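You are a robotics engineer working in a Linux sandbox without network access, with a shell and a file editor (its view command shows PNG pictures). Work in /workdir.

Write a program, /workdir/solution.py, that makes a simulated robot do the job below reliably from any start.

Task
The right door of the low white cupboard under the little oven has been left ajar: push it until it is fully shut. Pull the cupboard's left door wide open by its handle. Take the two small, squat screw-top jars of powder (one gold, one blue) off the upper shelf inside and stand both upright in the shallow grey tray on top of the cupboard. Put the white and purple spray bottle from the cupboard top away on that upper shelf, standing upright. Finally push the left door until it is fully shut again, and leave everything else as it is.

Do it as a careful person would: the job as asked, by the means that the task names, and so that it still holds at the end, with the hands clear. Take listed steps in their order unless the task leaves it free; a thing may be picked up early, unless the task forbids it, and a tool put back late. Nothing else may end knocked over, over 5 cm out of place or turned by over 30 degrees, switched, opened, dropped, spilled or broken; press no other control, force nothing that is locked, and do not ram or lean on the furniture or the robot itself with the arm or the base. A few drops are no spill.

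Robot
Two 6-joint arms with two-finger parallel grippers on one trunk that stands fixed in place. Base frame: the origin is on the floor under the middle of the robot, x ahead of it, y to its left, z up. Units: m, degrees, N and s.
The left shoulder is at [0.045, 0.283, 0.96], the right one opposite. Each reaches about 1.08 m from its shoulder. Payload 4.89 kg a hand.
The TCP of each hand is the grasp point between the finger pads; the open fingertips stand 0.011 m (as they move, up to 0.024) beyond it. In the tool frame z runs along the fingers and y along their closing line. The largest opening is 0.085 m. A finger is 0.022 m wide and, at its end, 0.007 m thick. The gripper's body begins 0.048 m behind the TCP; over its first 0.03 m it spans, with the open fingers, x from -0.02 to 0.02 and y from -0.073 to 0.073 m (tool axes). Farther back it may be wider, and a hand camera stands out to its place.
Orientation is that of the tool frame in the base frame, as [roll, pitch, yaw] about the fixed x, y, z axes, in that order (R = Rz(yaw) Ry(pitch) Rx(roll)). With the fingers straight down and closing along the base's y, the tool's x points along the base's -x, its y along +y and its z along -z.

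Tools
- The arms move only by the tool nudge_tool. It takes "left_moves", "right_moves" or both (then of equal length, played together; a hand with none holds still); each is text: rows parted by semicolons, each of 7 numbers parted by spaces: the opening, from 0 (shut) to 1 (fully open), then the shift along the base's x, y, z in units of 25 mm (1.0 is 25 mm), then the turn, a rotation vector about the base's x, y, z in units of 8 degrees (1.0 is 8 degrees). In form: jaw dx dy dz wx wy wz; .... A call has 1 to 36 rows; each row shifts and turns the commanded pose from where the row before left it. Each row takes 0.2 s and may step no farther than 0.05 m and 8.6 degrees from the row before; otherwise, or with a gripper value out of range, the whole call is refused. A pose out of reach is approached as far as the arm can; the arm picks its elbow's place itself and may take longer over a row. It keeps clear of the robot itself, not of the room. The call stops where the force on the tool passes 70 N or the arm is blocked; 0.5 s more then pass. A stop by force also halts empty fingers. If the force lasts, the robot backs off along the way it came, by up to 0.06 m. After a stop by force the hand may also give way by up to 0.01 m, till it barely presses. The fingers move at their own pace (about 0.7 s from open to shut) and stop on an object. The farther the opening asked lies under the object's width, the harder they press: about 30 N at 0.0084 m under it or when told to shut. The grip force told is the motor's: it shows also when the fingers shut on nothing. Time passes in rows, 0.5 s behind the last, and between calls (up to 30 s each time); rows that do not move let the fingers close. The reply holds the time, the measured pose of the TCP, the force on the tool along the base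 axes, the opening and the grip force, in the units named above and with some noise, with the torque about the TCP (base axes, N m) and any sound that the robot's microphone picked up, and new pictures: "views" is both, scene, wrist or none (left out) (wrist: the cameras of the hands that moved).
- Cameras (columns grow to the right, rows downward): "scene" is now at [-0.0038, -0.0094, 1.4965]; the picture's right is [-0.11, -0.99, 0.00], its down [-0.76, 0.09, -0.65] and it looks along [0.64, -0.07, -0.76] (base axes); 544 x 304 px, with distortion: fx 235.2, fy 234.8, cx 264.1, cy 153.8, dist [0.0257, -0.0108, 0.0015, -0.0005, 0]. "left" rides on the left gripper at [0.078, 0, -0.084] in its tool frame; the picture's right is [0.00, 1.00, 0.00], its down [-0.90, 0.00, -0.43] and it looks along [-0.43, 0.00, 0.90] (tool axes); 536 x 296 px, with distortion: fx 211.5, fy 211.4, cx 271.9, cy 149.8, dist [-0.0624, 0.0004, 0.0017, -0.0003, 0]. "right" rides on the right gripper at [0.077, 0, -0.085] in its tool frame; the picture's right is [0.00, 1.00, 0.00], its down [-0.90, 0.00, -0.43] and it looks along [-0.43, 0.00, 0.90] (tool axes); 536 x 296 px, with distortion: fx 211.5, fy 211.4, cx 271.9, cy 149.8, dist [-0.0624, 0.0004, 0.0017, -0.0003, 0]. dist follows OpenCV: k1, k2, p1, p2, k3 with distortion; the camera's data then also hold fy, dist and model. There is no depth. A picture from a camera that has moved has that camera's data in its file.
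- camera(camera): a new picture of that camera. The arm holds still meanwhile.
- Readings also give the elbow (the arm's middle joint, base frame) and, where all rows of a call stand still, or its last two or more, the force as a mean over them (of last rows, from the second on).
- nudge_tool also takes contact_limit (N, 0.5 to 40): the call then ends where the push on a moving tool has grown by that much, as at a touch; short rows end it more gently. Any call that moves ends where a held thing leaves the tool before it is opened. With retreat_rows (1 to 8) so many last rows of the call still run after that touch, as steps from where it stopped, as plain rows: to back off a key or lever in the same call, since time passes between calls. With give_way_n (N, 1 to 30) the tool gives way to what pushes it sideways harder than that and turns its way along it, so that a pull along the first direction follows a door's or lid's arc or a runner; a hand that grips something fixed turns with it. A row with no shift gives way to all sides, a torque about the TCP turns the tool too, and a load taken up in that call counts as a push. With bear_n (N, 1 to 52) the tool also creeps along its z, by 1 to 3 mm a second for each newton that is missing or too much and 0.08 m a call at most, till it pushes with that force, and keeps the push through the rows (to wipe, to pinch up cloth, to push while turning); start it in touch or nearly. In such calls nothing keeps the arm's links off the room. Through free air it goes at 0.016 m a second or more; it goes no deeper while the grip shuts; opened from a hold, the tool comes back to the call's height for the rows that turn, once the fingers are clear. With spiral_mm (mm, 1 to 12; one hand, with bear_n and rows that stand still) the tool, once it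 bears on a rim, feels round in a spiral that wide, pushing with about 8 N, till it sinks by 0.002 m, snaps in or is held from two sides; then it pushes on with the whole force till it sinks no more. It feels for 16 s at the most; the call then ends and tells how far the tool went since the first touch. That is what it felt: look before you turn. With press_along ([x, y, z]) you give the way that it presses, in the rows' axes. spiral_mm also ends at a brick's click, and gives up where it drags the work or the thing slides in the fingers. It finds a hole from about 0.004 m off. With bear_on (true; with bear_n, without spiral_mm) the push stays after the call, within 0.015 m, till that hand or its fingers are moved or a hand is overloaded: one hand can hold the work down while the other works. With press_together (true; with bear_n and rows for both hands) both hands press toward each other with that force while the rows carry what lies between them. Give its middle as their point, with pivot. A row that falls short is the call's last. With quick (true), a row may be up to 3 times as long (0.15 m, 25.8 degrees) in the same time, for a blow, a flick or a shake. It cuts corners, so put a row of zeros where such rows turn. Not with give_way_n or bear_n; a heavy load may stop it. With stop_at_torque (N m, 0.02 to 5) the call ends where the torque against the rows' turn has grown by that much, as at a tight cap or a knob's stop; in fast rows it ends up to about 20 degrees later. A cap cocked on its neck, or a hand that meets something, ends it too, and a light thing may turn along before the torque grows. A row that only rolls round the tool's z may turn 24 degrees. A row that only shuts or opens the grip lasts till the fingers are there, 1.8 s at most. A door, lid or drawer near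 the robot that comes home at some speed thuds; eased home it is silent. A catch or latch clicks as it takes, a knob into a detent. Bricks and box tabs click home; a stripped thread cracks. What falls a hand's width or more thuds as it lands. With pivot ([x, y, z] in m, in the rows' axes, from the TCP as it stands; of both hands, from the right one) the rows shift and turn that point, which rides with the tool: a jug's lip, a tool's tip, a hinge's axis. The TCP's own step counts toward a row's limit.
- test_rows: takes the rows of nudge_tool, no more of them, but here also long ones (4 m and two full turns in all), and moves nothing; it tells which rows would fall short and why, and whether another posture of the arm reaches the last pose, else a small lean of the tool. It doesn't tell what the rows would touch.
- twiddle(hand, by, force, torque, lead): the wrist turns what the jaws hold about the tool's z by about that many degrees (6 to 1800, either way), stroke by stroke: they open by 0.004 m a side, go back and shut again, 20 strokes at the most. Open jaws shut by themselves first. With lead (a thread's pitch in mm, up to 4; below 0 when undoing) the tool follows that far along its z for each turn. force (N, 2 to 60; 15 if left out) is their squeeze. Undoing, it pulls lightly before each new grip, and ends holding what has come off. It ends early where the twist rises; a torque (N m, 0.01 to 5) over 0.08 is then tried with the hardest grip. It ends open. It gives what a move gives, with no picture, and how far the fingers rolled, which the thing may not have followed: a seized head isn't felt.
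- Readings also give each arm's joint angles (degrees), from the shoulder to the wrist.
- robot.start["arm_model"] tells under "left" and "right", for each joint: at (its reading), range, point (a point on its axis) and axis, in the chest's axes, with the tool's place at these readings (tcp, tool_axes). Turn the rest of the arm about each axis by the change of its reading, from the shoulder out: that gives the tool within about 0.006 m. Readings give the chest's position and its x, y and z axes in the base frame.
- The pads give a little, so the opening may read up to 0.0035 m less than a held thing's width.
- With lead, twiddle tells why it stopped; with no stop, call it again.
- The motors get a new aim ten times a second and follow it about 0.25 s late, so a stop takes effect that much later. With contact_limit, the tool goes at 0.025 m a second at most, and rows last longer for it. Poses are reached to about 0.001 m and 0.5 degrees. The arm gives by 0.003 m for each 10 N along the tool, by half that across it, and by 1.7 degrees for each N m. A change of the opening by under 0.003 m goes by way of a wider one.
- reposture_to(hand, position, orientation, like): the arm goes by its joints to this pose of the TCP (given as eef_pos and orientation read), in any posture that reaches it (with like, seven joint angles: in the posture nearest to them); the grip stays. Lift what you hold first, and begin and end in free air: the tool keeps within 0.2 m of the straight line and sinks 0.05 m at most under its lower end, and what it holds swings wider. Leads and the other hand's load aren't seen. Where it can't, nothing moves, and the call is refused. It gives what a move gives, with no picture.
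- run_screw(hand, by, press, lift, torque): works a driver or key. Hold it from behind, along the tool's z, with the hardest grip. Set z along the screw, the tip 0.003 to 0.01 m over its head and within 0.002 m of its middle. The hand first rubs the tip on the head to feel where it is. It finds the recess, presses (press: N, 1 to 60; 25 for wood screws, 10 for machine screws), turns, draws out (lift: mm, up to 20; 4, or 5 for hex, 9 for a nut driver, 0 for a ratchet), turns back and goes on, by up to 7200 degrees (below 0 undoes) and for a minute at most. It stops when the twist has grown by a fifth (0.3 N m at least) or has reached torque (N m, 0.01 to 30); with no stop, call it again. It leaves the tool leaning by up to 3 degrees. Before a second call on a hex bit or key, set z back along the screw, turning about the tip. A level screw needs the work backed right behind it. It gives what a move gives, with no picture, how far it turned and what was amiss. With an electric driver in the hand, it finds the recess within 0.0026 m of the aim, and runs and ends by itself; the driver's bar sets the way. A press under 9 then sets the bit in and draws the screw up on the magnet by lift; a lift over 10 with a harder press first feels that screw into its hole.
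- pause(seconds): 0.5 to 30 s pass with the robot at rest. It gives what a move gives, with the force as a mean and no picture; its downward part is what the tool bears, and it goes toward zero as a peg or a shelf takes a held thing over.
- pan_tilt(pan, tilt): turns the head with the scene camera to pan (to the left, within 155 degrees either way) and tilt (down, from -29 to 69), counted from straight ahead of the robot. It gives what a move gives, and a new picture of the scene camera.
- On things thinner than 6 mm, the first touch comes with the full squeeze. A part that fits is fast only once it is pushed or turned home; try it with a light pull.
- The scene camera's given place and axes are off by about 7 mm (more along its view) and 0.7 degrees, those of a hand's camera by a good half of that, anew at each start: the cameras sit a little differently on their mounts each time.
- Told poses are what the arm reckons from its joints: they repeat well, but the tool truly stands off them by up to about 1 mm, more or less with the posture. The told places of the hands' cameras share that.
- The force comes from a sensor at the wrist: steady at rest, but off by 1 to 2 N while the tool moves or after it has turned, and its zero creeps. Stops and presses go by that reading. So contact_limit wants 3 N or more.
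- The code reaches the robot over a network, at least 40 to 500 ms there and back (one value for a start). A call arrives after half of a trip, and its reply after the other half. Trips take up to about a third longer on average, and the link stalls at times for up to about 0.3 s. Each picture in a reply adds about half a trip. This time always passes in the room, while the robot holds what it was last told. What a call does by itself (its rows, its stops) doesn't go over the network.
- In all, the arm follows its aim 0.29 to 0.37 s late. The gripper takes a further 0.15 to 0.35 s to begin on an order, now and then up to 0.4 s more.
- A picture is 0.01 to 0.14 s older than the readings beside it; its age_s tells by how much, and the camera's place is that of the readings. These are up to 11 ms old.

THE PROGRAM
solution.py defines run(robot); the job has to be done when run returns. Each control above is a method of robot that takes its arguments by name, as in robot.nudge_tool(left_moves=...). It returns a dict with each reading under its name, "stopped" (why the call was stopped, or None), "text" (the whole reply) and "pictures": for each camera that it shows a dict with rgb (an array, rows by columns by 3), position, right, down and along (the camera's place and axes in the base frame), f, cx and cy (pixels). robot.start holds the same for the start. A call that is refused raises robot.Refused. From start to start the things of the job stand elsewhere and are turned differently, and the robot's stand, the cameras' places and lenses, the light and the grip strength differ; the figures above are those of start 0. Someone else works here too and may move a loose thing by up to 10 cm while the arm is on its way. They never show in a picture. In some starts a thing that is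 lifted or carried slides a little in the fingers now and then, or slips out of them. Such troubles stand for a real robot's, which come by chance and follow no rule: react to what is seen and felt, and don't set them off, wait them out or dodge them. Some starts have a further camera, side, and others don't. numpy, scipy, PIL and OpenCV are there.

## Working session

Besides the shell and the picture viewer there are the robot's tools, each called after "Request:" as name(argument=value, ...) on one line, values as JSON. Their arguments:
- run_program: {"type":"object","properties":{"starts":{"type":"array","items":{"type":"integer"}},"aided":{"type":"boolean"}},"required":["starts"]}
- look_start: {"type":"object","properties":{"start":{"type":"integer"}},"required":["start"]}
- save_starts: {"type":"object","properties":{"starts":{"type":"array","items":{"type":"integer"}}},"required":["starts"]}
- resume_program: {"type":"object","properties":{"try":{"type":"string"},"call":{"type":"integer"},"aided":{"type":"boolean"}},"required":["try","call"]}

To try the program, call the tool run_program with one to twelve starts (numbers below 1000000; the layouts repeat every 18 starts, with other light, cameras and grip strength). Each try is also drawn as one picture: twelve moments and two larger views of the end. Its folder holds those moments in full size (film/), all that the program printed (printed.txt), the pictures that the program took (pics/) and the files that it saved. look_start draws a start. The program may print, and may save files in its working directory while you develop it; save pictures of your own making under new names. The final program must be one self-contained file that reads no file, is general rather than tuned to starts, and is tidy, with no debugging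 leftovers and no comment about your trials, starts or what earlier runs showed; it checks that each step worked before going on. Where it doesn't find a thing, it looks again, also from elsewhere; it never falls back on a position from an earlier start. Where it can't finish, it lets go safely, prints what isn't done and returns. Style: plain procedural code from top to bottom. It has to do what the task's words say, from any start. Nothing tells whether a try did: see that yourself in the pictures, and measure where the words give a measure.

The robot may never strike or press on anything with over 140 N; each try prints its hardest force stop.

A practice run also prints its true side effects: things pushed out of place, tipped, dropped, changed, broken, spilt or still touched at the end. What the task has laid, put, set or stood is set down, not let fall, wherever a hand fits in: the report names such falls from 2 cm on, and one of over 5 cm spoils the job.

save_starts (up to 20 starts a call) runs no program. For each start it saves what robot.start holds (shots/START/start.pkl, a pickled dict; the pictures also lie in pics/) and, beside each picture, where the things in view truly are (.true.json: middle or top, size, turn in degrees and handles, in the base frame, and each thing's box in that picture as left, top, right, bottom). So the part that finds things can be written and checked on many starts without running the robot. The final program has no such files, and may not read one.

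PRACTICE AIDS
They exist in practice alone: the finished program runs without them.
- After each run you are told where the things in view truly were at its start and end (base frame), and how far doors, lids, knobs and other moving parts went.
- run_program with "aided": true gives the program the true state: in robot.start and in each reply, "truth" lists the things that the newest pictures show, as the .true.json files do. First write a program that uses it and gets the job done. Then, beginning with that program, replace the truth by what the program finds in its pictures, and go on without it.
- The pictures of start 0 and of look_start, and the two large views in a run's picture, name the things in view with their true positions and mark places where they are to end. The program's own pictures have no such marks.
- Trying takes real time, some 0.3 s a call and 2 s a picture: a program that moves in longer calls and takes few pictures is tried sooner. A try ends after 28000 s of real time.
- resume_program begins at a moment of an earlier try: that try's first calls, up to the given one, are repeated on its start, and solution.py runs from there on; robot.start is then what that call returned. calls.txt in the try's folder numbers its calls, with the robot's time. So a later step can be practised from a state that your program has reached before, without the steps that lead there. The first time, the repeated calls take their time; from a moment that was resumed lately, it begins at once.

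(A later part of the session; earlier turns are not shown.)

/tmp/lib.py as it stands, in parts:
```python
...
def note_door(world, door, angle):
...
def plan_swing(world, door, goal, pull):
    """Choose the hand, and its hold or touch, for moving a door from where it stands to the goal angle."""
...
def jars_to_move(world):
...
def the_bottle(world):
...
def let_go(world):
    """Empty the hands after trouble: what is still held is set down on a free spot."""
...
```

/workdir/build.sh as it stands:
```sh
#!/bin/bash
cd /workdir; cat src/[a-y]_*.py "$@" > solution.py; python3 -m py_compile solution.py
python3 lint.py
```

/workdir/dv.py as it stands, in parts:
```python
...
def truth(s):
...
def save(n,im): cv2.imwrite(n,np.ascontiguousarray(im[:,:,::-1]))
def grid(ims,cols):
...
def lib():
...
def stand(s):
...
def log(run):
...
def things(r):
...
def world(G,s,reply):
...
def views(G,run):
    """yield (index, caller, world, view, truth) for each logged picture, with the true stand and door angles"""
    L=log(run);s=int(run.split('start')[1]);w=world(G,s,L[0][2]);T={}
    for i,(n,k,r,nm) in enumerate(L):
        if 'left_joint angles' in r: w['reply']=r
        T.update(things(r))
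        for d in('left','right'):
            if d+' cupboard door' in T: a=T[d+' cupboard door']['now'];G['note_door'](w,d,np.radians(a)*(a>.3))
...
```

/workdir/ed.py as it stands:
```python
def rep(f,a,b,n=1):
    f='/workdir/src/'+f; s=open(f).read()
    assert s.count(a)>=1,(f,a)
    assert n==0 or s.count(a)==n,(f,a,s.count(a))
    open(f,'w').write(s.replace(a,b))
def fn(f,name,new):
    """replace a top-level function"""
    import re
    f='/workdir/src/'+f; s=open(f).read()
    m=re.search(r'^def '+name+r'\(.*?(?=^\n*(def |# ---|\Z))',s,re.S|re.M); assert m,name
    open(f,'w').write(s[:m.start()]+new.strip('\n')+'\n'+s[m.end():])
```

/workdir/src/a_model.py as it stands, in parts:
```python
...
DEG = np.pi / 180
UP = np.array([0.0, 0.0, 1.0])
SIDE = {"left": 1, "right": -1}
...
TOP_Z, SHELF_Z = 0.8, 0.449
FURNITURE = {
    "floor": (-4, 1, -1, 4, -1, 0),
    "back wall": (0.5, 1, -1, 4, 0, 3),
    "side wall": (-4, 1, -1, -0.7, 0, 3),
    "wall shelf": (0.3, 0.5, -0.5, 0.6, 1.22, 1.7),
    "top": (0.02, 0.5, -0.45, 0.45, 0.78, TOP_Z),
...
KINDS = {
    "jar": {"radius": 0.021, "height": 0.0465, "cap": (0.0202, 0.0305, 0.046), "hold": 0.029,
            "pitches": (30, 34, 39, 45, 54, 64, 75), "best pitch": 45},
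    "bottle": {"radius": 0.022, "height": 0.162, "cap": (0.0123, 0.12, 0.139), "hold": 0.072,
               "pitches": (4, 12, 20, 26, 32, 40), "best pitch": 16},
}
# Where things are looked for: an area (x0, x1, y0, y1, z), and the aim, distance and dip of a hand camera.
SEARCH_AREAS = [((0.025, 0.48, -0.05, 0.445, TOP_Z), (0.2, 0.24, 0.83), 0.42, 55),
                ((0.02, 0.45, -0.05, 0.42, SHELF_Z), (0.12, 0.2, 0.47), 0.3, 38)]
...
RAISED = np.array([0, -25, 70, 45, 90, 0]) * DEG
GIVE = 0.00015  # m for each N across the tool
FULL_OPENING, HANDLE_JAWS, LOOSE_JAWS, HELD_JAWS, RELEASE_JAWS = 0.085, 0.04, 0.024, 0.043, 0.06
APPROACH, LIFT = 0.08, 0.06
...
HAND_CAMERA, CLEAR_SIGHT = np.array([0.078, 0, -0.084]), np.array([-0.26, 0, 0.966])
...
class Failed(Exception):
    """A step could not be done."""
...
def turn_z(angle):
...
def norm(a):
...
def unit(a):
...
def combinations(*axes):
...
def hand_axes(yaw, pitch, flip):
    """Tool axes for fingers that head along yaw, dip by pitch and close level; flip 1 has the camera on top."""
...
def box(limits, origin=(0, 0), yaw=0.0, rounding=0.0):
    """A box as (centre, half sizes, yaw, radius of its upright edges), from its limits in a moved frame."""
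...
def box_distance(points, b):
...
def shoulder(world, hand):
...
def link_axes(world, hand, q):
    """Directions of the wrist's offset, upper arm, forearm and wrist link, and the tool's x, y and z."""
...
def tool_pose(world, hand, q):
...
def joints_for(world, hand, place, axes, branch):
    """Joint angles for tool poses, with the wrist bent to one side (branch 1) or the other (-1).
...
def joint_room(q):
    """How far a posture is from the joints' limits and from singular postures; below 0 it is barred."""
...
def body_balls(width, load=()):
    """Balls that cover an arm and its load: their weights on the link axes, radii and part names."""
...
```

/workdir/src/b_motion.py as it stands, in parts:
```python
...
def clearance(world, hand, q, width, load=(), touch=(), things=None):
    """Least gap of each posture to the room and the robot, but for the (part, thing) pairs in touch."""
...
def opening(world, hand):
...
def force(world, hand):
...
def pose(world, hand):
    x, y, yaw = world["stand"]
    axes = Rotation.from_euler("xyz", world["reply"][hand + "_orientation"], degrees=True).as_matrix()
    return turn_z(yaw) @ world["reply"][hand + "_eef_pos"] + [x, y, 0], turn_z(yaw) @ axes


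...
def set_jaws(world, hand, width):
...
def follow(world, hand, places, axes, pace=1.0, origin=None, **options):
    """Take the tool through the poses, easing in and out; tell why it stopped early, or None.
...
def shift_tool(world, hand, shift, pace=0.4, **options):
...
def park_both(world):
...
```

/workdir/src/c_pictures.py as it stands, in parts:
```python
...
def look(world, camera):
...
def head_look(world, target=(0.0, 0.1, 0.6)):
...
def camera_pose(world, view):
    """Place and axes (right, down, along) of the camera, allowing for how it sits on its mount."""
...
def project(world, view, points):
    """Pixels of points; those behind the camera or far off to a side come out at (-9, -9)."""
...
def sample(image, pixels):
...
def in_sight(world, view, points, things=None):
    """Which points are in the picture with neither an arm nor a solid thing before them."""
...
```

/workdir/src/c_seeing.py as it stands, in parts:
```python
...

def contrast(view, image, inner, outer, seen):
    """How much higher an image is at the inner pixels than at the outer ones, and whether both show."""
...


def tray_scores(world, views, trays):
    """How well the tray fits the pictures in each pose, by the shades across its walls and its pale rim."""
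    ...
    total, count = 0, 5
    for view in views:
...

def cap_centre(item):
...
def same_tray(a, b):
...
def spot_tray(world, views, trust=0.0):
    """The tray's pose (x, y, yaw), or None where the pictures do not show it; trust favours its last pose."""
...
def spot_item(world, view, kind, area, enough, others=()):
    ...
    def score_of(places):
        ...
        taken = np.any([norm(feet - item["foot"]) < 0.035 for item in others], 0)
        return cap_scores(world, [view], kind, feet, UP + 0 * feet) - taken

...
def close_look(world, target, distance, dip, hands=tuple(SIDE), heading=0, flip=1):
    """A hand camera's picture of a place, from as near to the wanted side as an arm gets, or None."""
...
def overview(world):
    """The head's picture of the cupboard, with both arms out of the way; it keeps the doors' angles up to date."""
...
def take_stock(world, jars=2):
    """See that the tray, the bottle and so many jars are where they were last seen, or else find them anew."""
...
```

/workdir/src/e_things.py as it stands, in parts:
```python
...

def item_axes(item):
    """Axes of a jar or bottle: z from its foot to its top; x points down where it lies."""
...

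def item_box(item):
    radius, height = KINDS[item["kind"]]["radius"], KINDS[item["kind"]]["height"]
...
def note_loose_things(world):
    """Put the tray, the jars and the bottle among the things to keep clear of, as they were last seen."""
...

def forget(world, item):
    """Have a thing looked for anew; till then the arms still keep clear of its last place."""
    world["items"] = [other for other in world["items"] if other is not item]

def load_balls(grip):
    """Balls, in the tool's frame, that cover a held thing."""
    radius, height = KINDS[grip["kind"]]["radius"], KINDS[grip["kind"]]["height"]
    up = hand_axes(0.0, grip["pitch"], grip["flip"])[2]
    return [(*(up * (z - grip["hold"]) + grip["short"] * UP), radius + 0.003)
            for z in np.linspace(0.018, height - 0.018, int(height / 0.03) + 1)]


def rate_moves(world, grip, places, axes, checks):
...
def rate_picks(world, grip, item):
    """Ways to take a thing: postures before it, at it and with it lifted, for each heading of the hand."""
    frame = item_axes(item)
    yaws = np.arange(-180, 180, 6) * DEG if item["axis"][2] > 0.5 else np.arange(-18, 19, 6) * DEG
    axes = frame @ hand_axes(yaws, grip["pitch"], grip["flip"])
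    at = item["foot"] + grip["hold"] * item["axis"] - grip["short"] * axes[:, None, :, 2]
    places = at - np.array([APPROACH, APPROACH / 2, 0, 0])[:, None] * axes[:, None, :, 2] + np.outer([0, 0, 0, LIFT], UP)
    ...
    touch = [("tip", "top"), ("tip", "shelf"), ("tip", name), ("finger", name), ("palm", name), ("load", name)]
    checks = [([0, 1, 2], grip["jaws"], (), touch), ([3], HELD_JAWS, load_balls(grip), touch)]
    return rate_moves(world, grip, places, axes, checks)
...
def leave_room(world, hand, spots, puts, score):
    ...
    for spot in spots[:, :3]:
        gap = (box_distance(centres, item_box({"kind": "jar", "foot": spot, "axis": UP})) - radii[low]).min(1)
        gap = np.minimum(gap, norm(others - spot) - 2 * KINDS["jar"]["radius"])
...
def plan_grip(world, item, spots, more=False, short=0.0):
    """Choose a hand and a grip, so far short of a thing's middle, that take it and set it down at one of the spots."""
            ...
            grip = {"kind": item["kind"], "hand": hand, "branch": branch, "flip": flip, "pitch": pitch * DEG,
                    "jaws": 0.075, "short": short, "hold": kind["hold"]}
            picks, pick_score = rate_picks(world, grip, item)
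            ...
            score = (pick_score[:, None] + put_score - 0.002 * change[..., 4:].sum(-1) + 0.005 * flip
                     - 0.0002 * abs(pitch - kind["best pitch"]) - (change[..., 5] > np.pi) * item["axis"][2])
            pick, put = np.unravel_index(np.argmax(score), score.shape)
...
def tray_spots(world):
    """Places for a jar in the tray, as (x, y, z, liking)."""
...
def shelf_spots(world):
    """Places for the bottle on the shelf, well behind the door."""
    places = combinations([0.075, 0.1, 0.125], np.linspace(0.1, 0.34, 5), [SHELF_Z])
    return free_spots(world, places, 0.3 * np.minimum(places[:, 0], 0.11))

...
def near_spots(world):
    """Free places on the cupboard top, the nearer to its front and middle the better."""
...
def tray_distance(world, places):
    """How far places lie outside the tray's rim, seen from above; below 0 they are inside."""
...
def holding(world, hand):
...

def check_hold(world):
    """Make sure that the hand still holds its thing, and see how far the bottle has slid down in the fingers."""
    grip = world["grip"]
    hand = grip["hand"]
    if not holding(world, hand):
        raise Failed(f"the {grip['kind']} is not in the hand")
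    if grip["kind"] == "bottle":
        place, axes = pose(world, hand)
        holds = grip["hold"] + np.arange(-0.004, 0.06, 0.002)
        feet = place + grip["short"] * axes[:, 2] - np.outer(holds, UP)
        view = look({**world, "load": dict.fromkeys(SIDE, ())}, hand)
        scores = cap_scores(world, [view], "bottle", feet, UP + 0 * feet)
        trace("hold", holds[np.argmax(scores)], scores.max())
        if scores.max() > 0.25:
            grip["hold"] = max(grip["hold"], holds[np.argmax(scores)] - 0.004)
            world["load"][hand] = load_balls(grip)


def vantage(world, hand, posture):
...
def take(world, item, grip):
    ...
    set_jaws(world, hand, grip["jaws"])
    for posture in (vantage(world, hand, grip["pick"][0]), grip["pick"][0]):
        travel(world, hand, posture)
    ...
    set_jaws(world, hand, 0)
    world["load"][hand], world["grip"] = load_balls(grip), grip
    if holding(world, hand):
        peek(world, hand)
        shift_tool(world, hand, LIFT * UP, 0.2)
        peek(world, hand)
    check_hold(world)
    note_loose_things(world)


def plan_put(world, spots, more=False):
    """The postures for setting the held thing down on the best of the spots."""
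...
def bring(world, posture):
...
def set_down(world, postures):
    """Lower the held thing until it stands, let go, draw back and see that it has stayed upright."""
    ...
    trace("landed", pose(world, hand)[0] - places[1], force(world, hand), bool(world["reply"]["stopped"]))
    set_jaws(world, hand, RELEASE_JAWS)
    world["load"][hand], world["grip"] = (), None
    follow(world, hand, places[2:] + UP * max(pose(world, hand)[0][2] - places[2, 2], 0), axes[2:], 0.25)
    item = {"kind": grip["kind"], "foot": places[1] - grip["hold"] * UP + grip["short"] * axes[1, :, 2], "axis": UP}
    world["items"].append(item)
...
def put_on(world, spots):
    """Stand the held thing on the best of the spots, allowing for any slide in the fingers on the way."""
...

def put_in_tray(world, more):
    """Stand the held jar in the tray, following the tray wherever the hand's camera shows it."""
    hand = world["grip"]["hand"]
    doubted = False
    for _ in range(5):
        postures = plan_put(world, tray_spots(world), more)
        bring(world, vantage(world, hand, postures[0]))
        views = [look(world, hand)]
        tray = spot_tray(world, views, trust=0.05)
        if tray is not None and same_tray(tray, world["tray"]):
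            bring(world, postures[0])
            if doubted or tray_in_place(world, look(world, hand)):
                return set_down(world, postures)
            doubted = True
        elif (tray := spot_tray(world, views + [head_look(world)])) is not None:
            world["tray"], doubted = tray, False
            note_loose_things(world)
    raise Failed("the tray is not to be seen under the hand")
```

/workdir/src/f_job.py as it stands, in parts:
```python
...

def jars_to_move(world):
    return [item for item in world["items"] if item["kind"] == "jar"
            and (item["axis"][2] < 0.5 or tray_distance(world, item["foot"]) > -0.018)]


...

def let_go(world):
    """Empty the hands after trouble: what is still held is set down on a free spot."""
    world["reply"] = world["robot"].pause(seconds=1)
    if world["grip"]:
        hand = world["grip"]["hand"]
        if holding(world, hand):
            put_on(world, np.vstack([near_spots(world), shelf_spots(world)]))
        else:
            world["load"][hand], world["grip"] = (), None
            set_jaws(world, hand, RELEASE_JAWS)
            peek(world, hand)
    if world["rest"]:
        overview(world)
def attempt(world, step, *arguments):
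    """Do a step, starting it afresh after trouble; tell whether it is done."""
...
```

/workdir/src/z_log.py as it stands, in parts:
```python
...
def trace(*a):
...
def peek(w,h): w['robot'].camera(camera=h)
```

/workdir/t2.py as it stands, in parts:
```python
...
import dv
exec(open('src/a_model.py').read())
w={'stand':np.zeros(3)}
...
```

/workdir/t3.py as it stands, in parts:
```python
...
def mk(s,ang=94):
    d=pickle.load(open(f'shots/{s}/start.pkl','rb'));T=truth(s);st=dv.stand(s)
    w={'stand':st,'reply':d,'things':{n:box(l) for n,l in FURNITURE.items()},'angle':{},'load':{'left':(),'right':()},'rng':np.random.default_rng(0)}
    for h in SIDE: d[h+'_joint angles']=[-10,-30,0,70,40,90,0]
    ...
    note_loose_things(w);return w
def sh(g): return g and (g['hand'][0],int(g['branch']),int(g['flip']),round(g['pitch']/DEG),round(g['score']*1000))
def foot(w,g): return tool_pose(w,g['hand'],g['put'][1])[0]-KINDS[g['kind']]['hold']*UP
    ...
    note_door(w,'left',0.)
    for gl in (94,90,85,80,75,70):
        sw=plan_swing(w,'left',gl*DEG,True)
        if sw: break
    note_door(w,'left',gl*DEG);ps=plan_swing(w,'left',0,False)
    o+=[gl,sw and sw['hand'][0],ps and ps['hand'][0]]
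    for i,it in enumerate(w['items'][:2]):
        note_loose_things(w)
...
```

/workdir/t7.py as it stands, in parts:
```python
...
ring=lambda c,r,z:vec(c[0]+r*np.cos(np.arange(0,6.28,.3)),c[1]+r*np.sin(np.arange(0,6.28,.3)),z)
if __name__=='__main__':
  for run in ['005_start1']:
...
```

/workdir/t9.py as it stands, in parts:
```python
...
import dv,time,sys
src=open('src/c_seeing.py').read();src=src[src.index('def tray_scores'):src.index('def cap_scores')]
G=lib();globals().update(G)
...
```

View /workdir/v/a.png

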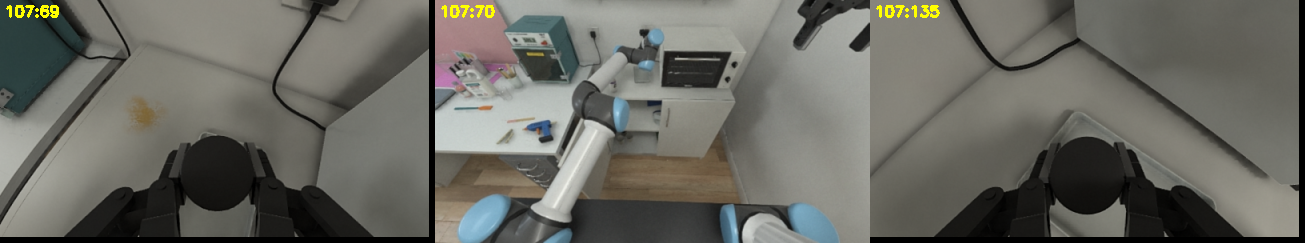

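```bash
cd /workdir && python3 - <<'E'
from ed import *
fn('e_things.py','vantage','''
def vantage(world, hand, posture, target):
    """A posture farther back or higher up, from which the hand's camera sees a place past the fingers."""
    place, axes = tool_pose(world, hand, posture)
    backs = place + combinations([0, 0.05, 0.09, 0.13], [0, 0.04, 0.08, 0.12]) @ [-unit(axes[:, 2] * [1, 1, 0]), UP]
    q = joints_for(world, hand, backs, axes, np.sign(posture[4]))
    gap = np.minimum(clearance(world, hand, q, opening(world, hand), world["load"][hand]), joint_room(q))
    sight = np.minimum(unit((target - backs) @ axes - HAND_CAMERA) @ CLEAR_SIGHT, 0.99)
    return q[np.argmax(np.minimum(gap, 0.02) + 10 * np.minimum(gap, 0.008) + 0.01 * norm(backs - place) + 0.06 * sight
                       - (abs(q - posture).max(1) > 1.2))]
''')
rep('e_things.py','vantage(world, hand, grip["pick"][0])','vantage(world, hand, grip["pick"][0], cap_centre(item))')
fn('e_things.py','put_in_tray','''
def put_in_tray(world, more):
    """Stand the held jar in the tray, following the tray wherever the cameras show it on the way."""
    hand = world["grip"]["hand"]
    for trust in (0.1, 0.12, 0.16, 0.22):
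        postures = plan_put(world, tray_spots(world), more)
        for posture in (vantage(world, hand, postures[0], np.r_[world["tray"][:2], TOP_Z]), postures[0]):
            bring(world, posture)
            tray = spot_tray(world, [head_look(world), look(world, hand)], trust)
            if tray is not None and not same_tray(tray, world["tray"]):
                break
        else:
            return set_down(world, postures)
        world["tray"] = tray
        note_loose_things(world)
        if not more:
            break  # the first jar has to be found anew
    raise Failed("the tray is no longer where it was")
''')
rep('e_things.py','''    set_jaws(world, hand, RELEASE_JAWS)
    world["load"][hand], world["grip"] = (), None
    follow(world, hand, places[2:] + UP * max(pose(world, hand)[0][2] - places[2, 2], 0), axes[2:], 0.25)
''','''    too_high = max(pose(world, hand)[0][2] - places[2, 2], 0)
    if not holding(world, hand) or too_high and grip["kind"] == "jar":
        follow(world, hand, places[:1], axes[:1], 0.2)
        raise Failed(f"the {grip['kind']} did not come down on its spot")
    set_jaws(world, hand, RELEASE_JAWS)
    world["load"][hand], world["grip"] = (), None
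    follow(world, hand, places[2:] + too_high * UP, axes[2:], 0.25)
''')
rep('a_model.py','"hold": 0.072','"hold": 0.064')
s=open('t3.py').read().replace("'rng':np.random.default_rng(0)}","'rng':np.random.default_rng(0)}").replace("    for gl in (94,90,85,80,75,70):\n        sw=plan_swing(w,'left',gl*DEG,True)\n        if sw: break\n    note_door(w,'left',gl*DEG);ps=plan_swing(w,'left',0,False)\n    o+=[gl,sw and sw['hand'][0],ps and ps['hand'][0]]\n","    note_door(w,'left',(90 if s==12 else 94)*DEG);o=[s]\n").replace("return g and (g['hand'][0],int(g['branch']),int(g['flip']),round(g['pitch']/DEG),round(g['score']*1000))","return g and f\"{g['hand'][0]}{'+-'[int(g['flip']<0)]}{g['pitch']/DEG:.0f}:{g['score']*1000:.0f}\"");open('t3.py','w').write(s)
E
./build.sh src/z_log.py; (python3 t3.py 0 1 2 3 4 5 6 7 8 > /tmp/o1 &); python3 t3.py 9 10 11 12 13 14 15 16 17 > /tmp/o2; sleep 10; cat /tmp/o1 /tmp/o2
```

```text
0 l+64:109 aside l+12:123 l+54:118 l+12:127
1 aside l+20:115 l+39:97 l+54:100 l+12:126
2 l+54:116 l+54:115 l+20:129
3 r+39:82 r+54:95 r+20:127
4 l+54:116 l-54:103 l+20:129
5 l+54:116 l+45:116 l+20:128
6 aside l+20:115 l+45:111 l-45:98 l+12:123
7 l+54:117 l+54:110 l+12:123
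8 l+64:113 r+64:112 l+12:127
9 aside l+12:119 l+45:105 l+54:98 l+12:127
10 r-45:104 r+54:106 None
11 l+45:117 r+64:116 l+12:127
12 l+54:117 r+45:116 r+12:125
13 aside l+12:121 l+45:111 l+54:109 l+12:127
14 l+45:106 l+45:107 l+12:127
15 l+45:113 l+54:113 l-40:114
16 aside l+26:112 l+45:99 l+45:96 l+12:121
17 l+39:105 l+45:107 l+12:127
```

Request:
run_program(starts=[40,107], aided=true)

```text
start 40: the program ran to its end; ended at 436 s after 133 calls; force stops 0; side effects: none; picture: runs/016_start40/film.png
truly, at the start (base frame, m): right cupboard door middle [0.724, -0.115, 0.441], turned to 20.0 degrees (shut 0.0, open 108.0); left cupboard door middle [0.801, 0.344, 0.441], turned to 0.0 degrees (shut 0.0, open 108.0); drying tray middle [0.927, 0.237, 0.811], turned -48.0 degrees; mould release spray middle [0.973, 0.448, 0.87], turned 160.0 degrees; top cupboard shelf top [1.049, 0.12, 0.449], turned -90.0 degrees; spray button middle [0.973, 0.448, 0.954], slid to -0.0 (shut 0.0, open 0.007); cordless glue gun middle [0.553, 0.795, 0.766], turned -70.0 degrees; glue gun trigger middle [0.56, 0.803, 0.766], turned to -0.0 degrees (shut 0.0, open 20.0)
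truly, at the end (base frame, m): right cupboard door middle [0.801, -0.104, 0.441], turned to -0.0 degrees (shut 0.0, open 108.0); left cupboard door middle [0.801, 0.344, 0.441], turned to -0.0 degrees (shut 0.0, open 108.0); jar of gold mica middle [0.912, 0.255, 0.825], turned -96.0 degrees; drying tray middle [0.927, 0.237, 0.811], turned -48.0 degrees; jar of blue mica middle [0.956, 0.203, 0.825], turned -177.0 degrees; mould release spray middle [0.919, 0.339, 0.519], turned 154.0 degrees; top cupboard shelf top [1.049, 0.12, 0.449], turned -90.0 degrees
truly, parts that move: right cupboard door turns from 0 (shut) to 108 (open) degrees: 20 at the start, 0 to 20 on the way, -0 at the end; left cupboard door turns from 0 (shut) to 108 (open) degrees: 0 at the start, 0 to 94 on the way, -0 at the end; spray button slides from 0 (shut) to 7 (open) mm: -0 at the start, -0 to -0 on the way, -0 at the end; glue gun trigger turns from 0 (shut) to 20 (open) degrees: -0 at the start, -0 to -0 on the way, -0 at the end; clay oven door turns from 0 (shut) to 88 (open) degrees: -0 at the start, -0 to -0 on the way, -0 at the end; clay oven timer dial turns from 0 (shut) to 270 (open) degrees: 0 at the start, 0 to 0 on the way, 0 at the end; clay oven temperature dial turns from 0 (shut) to 270 (open) degrees: 0 at the start, 0 to 0 on the way, 0 at the end; top steel cabinet drawer slides from 0 (shut) to 315 (open) mm: 0 at the start, 0 to 0 on the way, 0 at the end
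Done.

start 107: the program ran to its end; ended at 488 s after 144 calls; force stops 0; side effects: none; picture: runs/016_start107/film.png
truly, at the start (base frame, m): right cupboard door middle [0.674, -0.315, 0.441], turned to 20.0 degrees (shut 0.0, open 108.0); left cupboard door middle [0.751, 0.144, 0.441], turned to 0.0 degrees (shut 0.0, open 108.0); drying tray middle [0.999, 0.059, 0.811], turned -174.0 degrees; mould release spray middle [0.821, 0.23, 0.87], turned -13.0 degrees; top cupboard shelf top [0.999, -0.08, 0.449], turned -90.0 degrees; spray button middle [0.821, 0.23, 0.954], slid to -0.0 (shut 0.0, open 0.007); clay oven door middle [0.852, -0.251, 0.943], turned to -0.0 degrees (shut 0.0, open 88.0); clay oven temperature dial middle [0.838, -0.472, 0.992], turned to 0.0 degrees (shut 0.0, open 270.0)
truly, at the end (base frame, m): right cupboard door middle [0.751, -0.304, 0.441], turned to -0.0 degrees (shut 0.0, open 108.0); left cupboard door middle [0.751, 0.144, 0.441], turned to -0.0 degrees (shut 0.0, open 108.0); drying tray middle [0.999, 0.059, 0.811], turned -174.0 degrees; jar of blue mica middle [0.941, 0.052, 0.825], turned -135.0 degrees; mould release spray middle [0.843, 0.14, 0.519], turned -20.0 degrees; top cupboard shelf top [0.999, -0.08, 0.449], turned -90.0 degrees
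truly, parts that move: right cupboard door turns from 0 (shut) to 108 (open) degrees: 20 at the start, 0 to 20 on the way, -0 at the end; left cupboard door turns from 0 (shut) to 108 (open) degrees: 0 at the start, 0 to 95.1 on the way, -0 at the end; spray button slides from 0 (shut) to 7 (open) mm: -0 at the start, -0 to -0 on the way, -0 at the end; clay oven door turns from 0 (shut) to 88 (open) degrees: -0 at the start, -0 to -0 on the way, -0 at the end; clay oven temperature dial turns from 0 (shut) to 270 (open) degrees: 0 at the start, 0 to 0 on the way, 0 at the end; clay oven timer dial turns from 0 (shut) to 270 (open) degrees: 0 at the start, 0 to 0 on the way, 0 at the end; glue gun trigger turns from 0 (shut) to 20 (open) degrees: -0 at the start, -0 to -0 on the way, -0 at the end; top steel cabinet drawer slides from 0 (shut) to 315 (open) mm: 0 at the start, 0 to 0 on the way, 0 at the end
Done.
```

```bash
cd /workdir && python3 ev.py '016*'; grep -hE "hold|landed|tray.* 0.1$" runs/016*/trace.txt; python3 - <<'E'
from dv import *
for run,rg in(('010_start40',range(104,112)),('013_start36',range(90,102))):
  L=log(run)
  for i in rg:
    n,k,r,nm=L[i]
    if 'left_eef_pos' in r: print(i,nm[10:40],r['time_s'],r['left_eef_pos'],r['left_gripper_width'],r['left_finger_force'],r['left_ft_force'],r.get('heard'))
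    elif 'mould release spray' in things(r): print(i,things(r)['mould release spray']['foot_top_z'])
E
```

```text
016_start107 | 93:U slid [-4  0  0] w40 | 118:B slid [-6  0  1] w43
016_start40
68 tray [0.258 0.14  0.087] 0.582 0.1
71 tray [0.257 0.14  0.098] 0.7 0.1
74 landed [ 0.    -0.     0.002] [ 0.299 -0.201  1.6  ] True
92 tray [0.26  0.139 0.109] 0.665 0.1
95 tray [0.257 0.14  0.098] 0.761 0.1
98 landed [0.    0.    0.005] [ 0.6   -0.102  1.1  ] True
117 hold 0.064 0.512
119 hold 0.07 0.485
121 hold 0.07 0.522
124 landed [ 0.001 -0.     0.004] [-0.9    0.004  0.7  ] True
63 tray [0.134 0.118 2.302] 0.603 0.1
66 tray [0.134 0.119 2.302] 0.635 0.1
69 landed [0.001 0.    0.002] [0.  0.  1.2] True
87 tray [0.134 0.116 2.313] 0.659 0.1
90 tray [0.135 0.116 2.291] 0.587 0.1
93 landed [-0.    -0.     0.002] [0.898 0.503 0.9  ] True
112 hold 0.064 0.537
114 hold 0.066 0.49
117 landed [0.001 0.    0.   ] [0.2   0.101 0.2  ] True
104 [0.8, 0.94]
105 follow<take<stow_bottle<attemp 348.6 [0.9727, 0.4465, 0.872] 0.0748 0.0 [0.0, 0.0, -0.8] None
106 set_jaws<take<stow_bottle<atte 350.9 [0.9727, 0.4467, 0.8721] 0.0432 20.4 [0.1, 0.0, -0.1] None
107 [0.8, 0.94]
108 follow<shift_tool<take<stow_bo 354.0 [0.9723, 0.4469, 0.9323] 0.0428 20.6 [-0.5, 0.1, -1.9] None
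109 [0.823, 0.964]
110 follow<go_along<carry<hover<st 363.5 [0.9183, 0.3391, 0.5805] 0.0428 20.7 [0.0, 0.1, -1.8] None
111 [0.471, 0.612]
90 follow<go_along<travel<flip_wr 294.6 [0.3152, 0.0112, 1.3799] 0.0757 0.1 [-0.7, 3.3, 6.5] None
91 <travel<take<stand_jars_in_tra 296.3 [0.4085, -0.0037, 1.5165] 0.0757 0.0 [0.0, 4.8, 7.7] None
92 follow<go_along<travel<take<st 301.0 [0.6103, 0.1747, 1.0085] 0.0757 0.2 [-0.7, 6.0, 11.8] None
93 [0.8, 0.94]
94 follow<go_along<travel<take<st 303.8 [0.7331, 0.214, 0.8888] 0.0751 0.1 [-0.6, 6.5, 11.7] None
95 [0.8, 0.94]
96 follow<take<stand_jars_in_tray 308.0 [0.805, 0.238, 0.8719] 0.0751 0.0 [-1.0, 0.2, 0.5] None
97 set_jaws<take<stand_jars_in_tr 310.1 [0.805, 0.2378, 0.8722] 0.0428 27.6 [-0.7, -0.6, -0.1] None
98 [0.8, 0.94]
99 follow<shift_tool<take<stand_j 312.9 [0.8044, 0.2381, 0.9322] 0.0428 27.5 [-0.3, 0.1, -1.6] None
100 [0.839, 0.979]
101 [0.839, 0.979]
```

```bash
cd /workdir && cat > src/z_drop.py <<'E'

# ---- dev: lay things on their side, as after a slip
PLAN=globals().get('PLAN',{1:50,2:-60,3:55});COUNT=[0]
def spill(world,roll):
    g=world['grip'];h=g['hand'];p,A=pose(world,h)
    f=unit(A[:,2]*[1,1,0]);B=Rotation.from_rotvec(f*roll*DEG).as_matrix()@A
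    follow(world,h,[p-UP*(.015 if g['kind']=='jar' else .03)],B,.4,contact_limit=10)
    set_jaws(world,h,.085);follow(world,h,[p-.05*A[:,2]],A,.4);set_jaws(world,h,0)
_take=take
def take(world,item,grip):
    _take(world,item,grip);COUNT[0]+=1
    if COUNT[0] in PLAN: spill(world,PLAN[COUNT[0]]);check_hold(world)
_set_down=set_down
def set_down(world,postures):
    if -COUNT[0] in PLAN: spill(world,PLAN.pop(-COUNT[0]));check_hold(world)
    _set_down(world,postures)
E
cat > src/z_lay.py <<'E'

def stand_jars_in_tray(world):
    take_stock(world)
    a,b=sorted(jars_to_move(world),key=lambda i:i['foot'][1]);c=the_bottle(world)
    _take(world,a,plan_grip(world,a,tray_spots(world)));bring(world,plan_put(world,tray_spots(world))[0]);spill(world,-50);let_go(world)
    _take(world,b,plan_grip(world,b,tray_spots(world)));spill(world,50);let_go(world)
    _take(world,c,plan_grip(world,c,shelf_spots(world)));spill(world,28);let_go(world)
    for heading in (0,35,-35):
        for area,target,distance,dip in SEARCH_AREAS: close_look(world,target,distance,dip,heading=heading)
    park_both(world)
def stow_bottle(world): raise SystemExit
E
./build.sh src/z_log.py src/z_drop.py src/z_lay.py >/dev/null; python3 pv.py 016_start40 | cut -c1-250; sed -n 44,48p runs/016_start40/calls.txt | cut -c1-100
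```

```text
0s: 3s:find_cu 4s:find_cu 5s:overvie 7l:close_l 9l:close_l 12r:close_l 14r:close_l 21s:overvie 22s:overvie 24l:close_l 41s:overvie 42s:overvie 45l:close_l 48l:close_l 53l:take 55l:take 58l:take 60l:take 62s:put_in_ 63l:put_in_ 65s:put_in_ 66l:put_in_
44 162.5 s nudge_tool
45 162.7 s camera
46 171.6 s nudge_tool
47 177.4 s nudge_tool
48 177.6 s camera
```

Request:
run_program(starts=[58], aided=true)

```text
start 58: the program ran to its end; ended at 428 s after 130 calls; force stops 0; side effects: none; picture: runs/017_start58/film.png
truly, at the start (base frame, m): right cupboard door middle [0.724, -0.115, 0.441], turned to 20.0 degrees (shut 0.0, open 108.0); left cupboard door middle [0.801, 0.344, 0.441], turned to 0.0 degrees (shut 0.0, open 108.0); drying tray middle [0.927, 0.237, 0.811], turned -48.0 degrees; mould release spray middle [0.973, 0.448, 0.87], turned 160.0 degrees; top cupboard shelf top [1.049, 0.12, 0.449], turned -90.0 degrees; cordless glue gun middle [0.553, 0.795, 0.766], turned -70.0 degrees; glue gun trigger middle [0.56, 0.803, 0.766], turned to -0.0 degrees (shut 0.0, open 20.0)
truly, at the end (base frame, m): right cupboard door middle [0.801, -0.104, 0.441], turned to -0.0 degrees (shut 0.0, open 108.0); left cupboard door middle [0.568, 0.576, 0.441], turned to 94.1 degrees (shut 0.0, open 108.0); jar of gold mica middle [0.927, 0.214, 0.83], turned -104.0 degrees; drying tray middle [0.927, 0.237, 0.811], turned -48.0 degrees; jar of blue mica middle [0.865, 0.447, 0.47], turned -75.0 degrees; mould release spray middle [0.965, 0.477, 0.87], turned 166.0 degrees; top cupboard shelf top [1.049, 0.12, 0.449], turned -90.0 degrees
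truly, parts that move: right cupboard door turns from 0 (shut) to 108 (open) degrees: 20 at the start, 0 to 20 on the way, -0 at the end; left cupboard door turns from 0 (shut) to 108 (open) degrees: 0 at the start, 0 to 94.1 on the way, 94.1 at the end; glue gun trigger turns from 0 (shut) to 20 (open) degrees: -0 at the start, -0 to -0 on the way, -0 at the end; spray button slides from 0 (shut) to 7 (open) mm: -0 at the start, -0 to -0 on the way, -0 at the end; clay oven door turns from 0 (shut) to 88 (open) degrees: -0 at the start, -0 to -0 on the way, -0 at the end; clay oven timer dial turns from 0 (shut) to 270 (open) degrees: 0 at the start, 0 to 0 on the way, 0 at the end; clay oven temperature dial turns from 0 (shut) to 270 (open) degrees: 0 at the start, 0 to 0 on the way, 0 at the end; top steel cabinet drawer slides from 0 (shut) to 315 (open) mm: 0 at the start, 0 to 0 on the way, 0 at the end
```

```bash
cd /workdir && python3 pv.py 017_start58 | tr ' ' '\n' | tail -n 8 | tr '\n' ' '; python3 - <<'E'
from dv import *
L=log('017_start58')
I=[i for i,x in enumerate(L) if 'close_look' in x[3] and x[2].get('pictures')][-6:]
print(things(L[I[0]][2])['jar of gold mica'])
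save('v/a.png',grid([cv2.resize(list(L[i][2]['pictures'].values())[0]['rgb'][20:220,130:430],None,fx=1.5,fy=1.5) for i in I[::2]],3))
E
```

```text
109l:let_go 113s:overvie 116l:close_l 119l:close_l 121l:close_l 123l:close_l 126l:close_l 129l:close_l {'name': 'jar of gold mica', 'centre': [0.927, 0.214, 0.83], 'size': [0.042, 0.042, 0.043], 'yaw': -104.0, 'tilt': 34, 'foot_top_z': [0.796, 0.865]}
```

View /workdir/v/a.png

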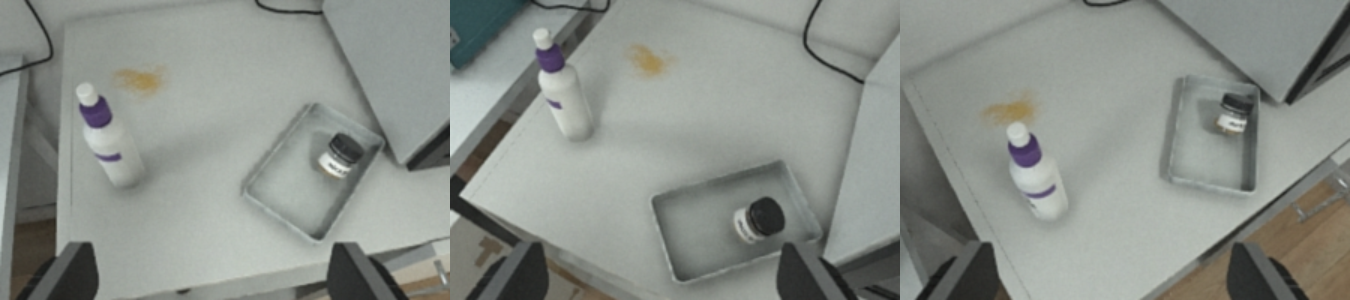

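```bash
cd /workdir && cp -r src /tmp/src_before_upright && python3 - <<'E'
from ed import *
s=open('src/e_things.py').read();i=s.index('def item_axes');j=s.index('def item_box');open('src/e_things.py','w').write(s[:i]+s[j:])
fn('e_things.py','item_box','''
def item_box(item, margin=0.0):
    radius, foot = KINDS[item["kind"]]["radius"] + margin, item["foot"]
    return box((-radius, radius, -radius, radius, foot[2], foot[2] + KINDS[item["kind"]]["height"]), foot, rounding=radius)
''')
fn('e_things.py','forget','''
def forget(world, item, margin=0.0):
    """Have a thing looked for anew; till then the arms keep clear of its last place, by the margin."""
    world["items"] = [other for other in world["items"] if other is not item]
    world["things"] = {**world["things"], f"loose {id(item)}": item_box(item, margin)}
''')
fn('e_things.py','load_balls','''
def load_balls(grip):
    """Balls, in the tool's frame, that cover a held thing, also when it has slid down a little."""
    radius, height = KINDS[grip["kind"]]["radius"], KINDS[grip["kind"]]["height"]
    up = hand_axes(0.0, grip["pitch"], grip["flip"])[2]
    return [(*(up * (z - grip["hold"]) + grip["short"] * UP), radius + 0.003)
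            for z in np.linspace(0.004, height - 0.018, int(height / 0.025) + 1)]
''')
rep('e_things.py','''    frame = item_axes(item)
    yaws = np.arange(-180, 180, 6) * DEG if item["axis"][2] > 0.5 else np.arange(-18, 19, 6) * DEG
    axes = frame @ hand_axes(yaws, grip["pitch"], grip["flip"])
    at = item["foot"] + grip["hold"] * item["axis"]''','''    axes = hand_axes(np.arange(-180, 180, 6) * DEG, grip["pitch"], grip["flip"])
    at = item["foot"] + grip["hold"] * UP''')
rep('e_things.py',', "axis": UP}','}',0)
rep('c_seeing.py',', "axis": UP}','}',0)
rep('e_things.py',' * item["axis"][2])',')')
rep('c_seeing.py','* item["axis"]','* UP')
fn('c_seeing.py','cap_scores','''
def cap_scores(world, view, kind, feet):
    """How well a jar's black lid or the bottle's purple collar fits a picture, for each place of the foot."""
    radius, low, high = KINDS[kind]["cap"]
    centres = cap_centre({"kind": kind, "foot": feet})
    far_rim = np.array([100, 120, 140, 160, 180] if kind == "jar" else [100, 115])
    round_cap = np.r_[far_rim, -far_rim, np.linspace(-80, 80, 7), 88, -88][:, None] * DEG
    along_cap = np.r_[[1] * 2 * len(far_rim), [-1] * 7, 0, 0][:, None] * (high - low) / 2
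    red, green, blue = np.log(view["rgb"] + 0.05).transpose(2, 0, 1)
    image = 2.5 * np.minimum(1.5 * (red - green), blue - green) if kind == "bottle" else -np.maximum(red, blue)
    to_camera = camera_pose(world, view)[0] - centres[:, None]
    side = unit(np.cross(UP, to_camera))
    outline = radius * (side * np.sin(round_cap) + np.cross(side, UP) * np.cos(round_cap))
    middle = project(world, view, centres)[:, None]
    spokes = project(world, view, centres[:, None] + outline + UP * np.sign(to_camera) * along_cap) - middle
    solid = {name: thing for name, thing in world["things"].items() if not name.startswith("loose")}
    reach = np.multiply.outer([0.1, 0.4], spokes) + unit(spokes)
    inner, outer = middle + spokes - reach, middle + spokes + reach
    seen = in_sight(world, view, centres, solid)[:, None] & sample(view["free"], inner) & sample(view["free"], outer)
    contrast, seen = (np.tanh(sample(image, inner) - sample(image, outer)) * seen).sum(0), seen.sum(0)
    fit = contrast.mean(1) / (seen.mean(1) + 0.3)
    return fit - 0.7 * abs(contrast - fit[:, None] * seen).mean(1) / (seen.mean(1) + 1e-9)
''')
s=open('src/c_seeing.py').read();i=s.index('def contrast');j=s.index('def tray_scores');open('src/c_seeing.py','w').write(s[:i]+s[j:])
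rep('c_seeing.py','cap_scores(world, [view], kind, feet, UP + 0 * feet)','cap_scores(world, view, kind, feet)')
fn('e_things.py','holding','''
def holding(world):
    return world["grip"] is not None and opening(world, world["grip"]["hand"]) > 0.006
''')
fn('e_things.py','check_hold','''
def check_hold(world):
    """Make sure that the hand still holds its thing, and see and feel how far the bottle has slid down in it."""
    grip = world["grip"]
    hand = grip["hand"]
    if not holding(world):
        raise Failed(f"the {grip['kind']} is not in the hand")
    if grip["kind"] == "bottle":
        place, axes = pose(world, hand)
        holds = np.arange(max(grip["hold"], BOTTLE_NECK * (opening(world, hand) < 0.033)), 0.16, 0.002)
        view = look({**world, "load": dict.fromkeys(SIDE, ())}, hand)
        scores = cap_scores(world, view, "bottle", place + grip["short"] * axes[:, 2] - np.outer(holds, UP))
        hold = holds[np.argmax(np.maximum(scores, 0.25))]
        trace("hold", hold, scores.max())
        if hold > grip["hold"] + 0.007:
            grip["hold"] = hold
            world["load"][hand] = load_balls(grip)
''')
rep('a_model.py','# Where things are looked for','BOTTLE_NECK = 0.122\n# Where things are looked for')
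rep('e_things.py','''    if holding(world, hand):
        peek(world, hand)
        shift_tool(world, hand, LIFT * UP, 0.2)
        peek(world, hand)
    check_hold(world)
    note_loose_things(world)
''','''    if holding(world):
        peek(world, hand)
        shift_tool(world, hand, LIFT * UP, 0.2)
        peek(world, hand)
    check_hold(world)
    note_loose_things(world)
    if world["grip"]["hold"] > grip["hold"] + 0.028:
        world["grip"] = grip
        set_down(world, grip["pick"][::-1])
        raise Failed(f"the {item['kind']} slid too far down in the fingers to be carried")
''')
rep('e_things.py','load_balls(grip), grip\n','load_balls(grip), dict(grip)\n')
fn('e_things.py','set_down','''
def set_down(world, postures, beside_rim=False):
    """Lower the held thing until it stands, let go, draw back and see that it has stayed upright."""
    grip = world["grip"]
    hand = grip["hand"]
    peek(world, hand)
    places, axes = tool_pose(world, hand, postures)
    landed = (follow(world, hand, [places[1] + 0.012 * UP], axes[1], 0.1, contact_limit=4)
              or follow(world, hand, [places[1] - 0.008 * UP], axes[1], 0.025, contact_limit=3.5))
    trace("landed", pose(world, hand)[0] - places[1], force(world, hand), bool(landed))
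    too_high = max(pose(world, hand)[0][2] - places[1, 2] - 0.014, 0)
    if not (landed and holding(world)) or (too_high and beside_rim):
        follow(world, hand, places[:1], axes[:1], 0.2)
        raise Failed(f"the {grip['kind']} did not come down on its spot")
    set_jaws(world, hand, RELEASE_JAWS)
    world["load"][hand], world["grip"] = (), None
    follow(world, hand, places[2:] + too_high * UP, axes[2:], 0.25)
    item = {"kind": grip["kind"], "foot": places[1] - grip["hold"] * UP + grip["short"] * axes[1, :, 2]}
    world["items"].append(item)
    standing = still_there(world, look(world, hand), item)
    note_loose_things(world)
    if not standing:
        forget(world, item, 0.02)
        raise Failed(f"the {item['kind']} does not stand where it was set down")
''')
rep('e_things.py','''            forget(world, item)
            raise Failed(f"the {item['kind']} is no longer''','''            forget(world, item, 0.1)
            raise Failed(f"the {item['kind']} is no longer''')
rep('e_things.py','return set_down(world, postures)','return set_down(world, postures, beside_rim=True)')
rep('e_things.py','0.3 * np.minimum(places[:, 0], 0.11))','0.3 * np.minimum(places[:, 0], 0.11) + 0.05 * np.minimum(places[:, 1], 0.22))')
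rep('e_things.py','grip["jaws"]','READY_JAWS',0)
rep('e_things.py','''                    "jaws": 0.075, "short"''','''                    "short"''')
rep('a_model.py','FULL_OPENING, HANDLE_JAWS, LOOSE_JAWS, HELD_JAWS, RELEASE_JAWS = 0.085, 0.04, 0.024, 0.043, 0.06','FULL_OPENING, READY_JAWS, RELEASE_JAWS, HELD_JAWS, HANDLE_JAWS, LOOSE_JAWS = 0.085, 0.075, 0.06, 0.043, 0.04, 0.024')
fn('f_job.py','jars_to_move','''
def jars_to_move(world):
    return [item for item in world["items"] if item["kind"] == "jar" and tray_distance(world, item["foot"]) > -0.018]
''')
rep('f_job.py','''        take_stock(world)
        bottle = the_bottle(world)
        if bottle["axis"][2] > 0.5 and abs(''','''        stand_jars_in_tray(world)
        bottle = the_bottle(world)
        if abs(''')
fn('f_job.py','let_go','''
def let_go(world):
    """Empty the hands and take them clear after trouble: what is still held is set down on a free spot."""
    world["reply"] = world["robot"].pause(seconds=0.5)
    if holding(world):
        put_on(world, np.vstack([near_spots(world), shelf_spots(world)]))
    world["load"], world["grip"] = dict.fromkeys(SIDE, ()), None
    for hand in SIDE:
        set_jaws(world, hand, max(world["jaw"][hand], LOOSE_JAWS))
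    if world["rest"]:
        overview(world)
''')
E
grep -n axis src/[c-f]_*.py | grep -v "axis=" ; ./build.sh src/z_log.py
cat > fz.py <<'E'
"""offline fuzz of job logic: kinematic robot, true-state vision, things moved by up to 10 cm"""
from dv import *
import dv,time,sys,traceback
G=lib();globals().update(G);G['peek']=lambda *a:None
JARS={0:(.042,.16),1:(.05,.16),10:(.046,.16),11:(.044,.16),12:(.08,.183),13:(.108,.16),14:(.08,.186),15:(.08,.2),16:(.08,.21),17:(.08,.227)}
class Fake:
    class Refused(Exception): pass
    def __init__(s,w,true): s.w=w;s.true=true;s.q={h:RAISED.copy() for h in SIDE};s.o=dict.fromkeys(SIDE,.085);s.held={};s.n=0;s.hits=[]
    def reply(s,st=None):
        r={'stopped':st};s.n+=1
        for h in SIDE:
            p,A=tool_pose({'stand':np.zeros(3)},h,s.q[h]);r.update({h+'_eef_pos':p,h+'_orientation':Rotation.from_matrix(A).as_euler('xyz',degrees=True),h+'_joint angles':np.insert(s.q[h]/DEG,2,0),h+'_gripper_width':s.o[h],h+'_ft_force':np.zeros(3)})
        return r
    def pause(s,seconds): return s.reply()
    def reposture_to(s,hand,like,**k): s.q[hand]=np.delete(like,2)*DEG;return s.reply()
    def nudge_tool(s,contact_limit=None,**k):
        (h,t),=k.items();h=h[:-6];B={'stand':np.zeros(3)};p,A=tool_pose(B,h,s.q[h]);rows=np.array([r.split() for r in t.split(';')],float)
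        assert len(rows)<=36 and norm(rows[:,1:4]).max()<2 and norm(rows[:,4:]).max()<8.6/8
        for r in rows:
            p=p+r[1:4]*.025;A=Rotation.from_rotvec(r[4:]*8*DEG).as_matrix()@A;s.q[h]=joints_for(B,h,p,A,np.sign(s.q[h][4]));P,R=tool_pose(s.w,h,s.q[h])
            if h in s.held:
                it,e=s.held[h];it['foot']=P+R@e
                for z in(.8,.449):
                    if contact_limit and z-.02<it['foot'][2]<z+.001: it['foot'][2]=z;return s.reply('touch')
            W,rad,parts=body_balls(s.o[h]);c=shoulder(s.w,h)+W@link_axes(s.w,h,s.q[h])
            for it in s.true:
                if (h not in s.held or it is not s.held[h][0]) and norm(P-it['foot']-UP*KINDS[it['kind']]['hold'])>.035 and (box_distance(c,item_box(it))-rad).min()<-.002 and it['kind'] not in s.hits: s.hits.append(it['kind'])
        if r[0]>0: s.held.pop(h,0)
        elif h not in s.held:
            for it in s.true:
                if norm(P-it['foot']-UP*KINDS[it['kind']]['hold'])<.032: s.held[h]=it,(it['foot']-P)@R
        s.o[h]=.042 if h in s.held else r[0]*.085;return s.reply()
def one(seed):
    s=seed%18;rng=np.random.default_rng(seed);T=truth(s);st=dv.stand(s);R=lambda c:turn_z(st[2])@c+[st[0],st[1],0]
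    w={'stand':st,'things':{n:box(l) for n,l in FURNITURE.items()},'angle':{},'load':{'left':(),'right':()},'rng':np.random.default_rng(0),'rest':{},'items':[],'grip':None,'jaw':dict.fromkeys(SIDE,.085)}
    note_door(w,'left',(90 if s==12 else 94)*DEG);note_door(w,'right',0.);jx,jy=JARS.get(s,(.06,.17));which=seed//18%5
    while 1:
        tray=np.r_[R(T['drying tray']['centre'])[:2],T['drying tray']['yaw']*DEG+st[2]]
        true=[{'kind':'jar','foot':np.array([jx,y,.449])} for y in(jy,jy+.1)]+[{'kind':'bottle','foot':np.r_[R(T['mould release spray']['centre'])[:2],.8]}]
        a=rng.uniform(0,7);d=rng.uniform(.04,.1)*np.array([np.cos(a),np.sin(a)]);m=([i['foot'] for i in true]+[tray,np.array([.2,.2])])[which];m[:2]+=d
        K=combinations([-.09,0,.09],[-.055,0,.055],[0])@turn_z(tray[2]).T+np.r_[tray[:2],.9]
        if .045<m[0]<.42 and .045<m[1]<.41 and norm(true[0]['foot']-true[1]['foot'])>.05 and tray_distance({'tray':tray},true[2]['foot'])>.027 and box_distance(K,w['things']['oven']).min()>-.002 and K[:,0].max()<.5: break
    rob=w['robot']=Fake(w,true);w['reply']=rob.reply();msg=[]
    def spot(w,v,kind,area,enough,others=()):
        for it in true:
            f=it['foot']
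            if it['kind']==kind and abs(f[2]-area[4])<.01 and area[0]<f[0]<area[1] and area[2]<f[1]<area[3] and all(norm(f-o['foot'])>.035 for o in others): return {'kind':kind,'foot':f+np.r_[rng.normal(0,.002,2),0]}
    G.update(look=lambda *a:{1:1},head_look=lambda *a:{1:1},door_angle=lambda *a:None,spot_item=spot,spot_tray=lambda *a,**k:tray+rng.normal(0,.001,3),hidden=lambda *a:False,cap_scores=lambda w,v,k,f:np.zeros(len(f)),
             still_there=lambda w,v,it:any(norm(t['foot']-it['foot'])<.014 for t in true),print=lambda *a:msg.append(str(a[-1])))
    t=time.time()
    try: ok=attempt(w,stand_jars_in_tray) and attempt(w,stow_bottle)
    except Exception: ok=traceback.format_exc()[-330:]
    if ok is not True or msg or rob.hits: print(seed,f'L{s}','JKBT-'[which],m[:2].round(2),ok,*sorted(set(msg)),*rob.hits,f'{time.time()-t:.0f}s',flush=True)
    return w,true
if __name__=='__main__':
    for seed in eval(sys.argv[1]): one(seed)
E
export OMP_NUM_THREADS=1 OPENBLAS_NUM_THREADS=1; time python3 fz.py '[4]' && (nohup python3 fz.py 'range(0,90,2)' > /tmp/f1 2>&1 & nohup python3 fz.py 'range(1,90,2)' > /tmp/f2 2>&1 ; wait; cat /tmp/f1 /tmp/f2)
```

```text
src/c_pictures.py:57:    x, y, z = np.moveaxis((points - place) @ axes, -1, 0)
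src/c_pictures.py:75:    for axis in range(3):
src/c_pictures.py:76:        middle, half = -origin[axis] / rays[..., axis], b[3 + axis] / abs(rays[..., axis])
Still running in the background as job /tmp/bash_jobs.1000/7effb2660ce7 (pid 4411).
```

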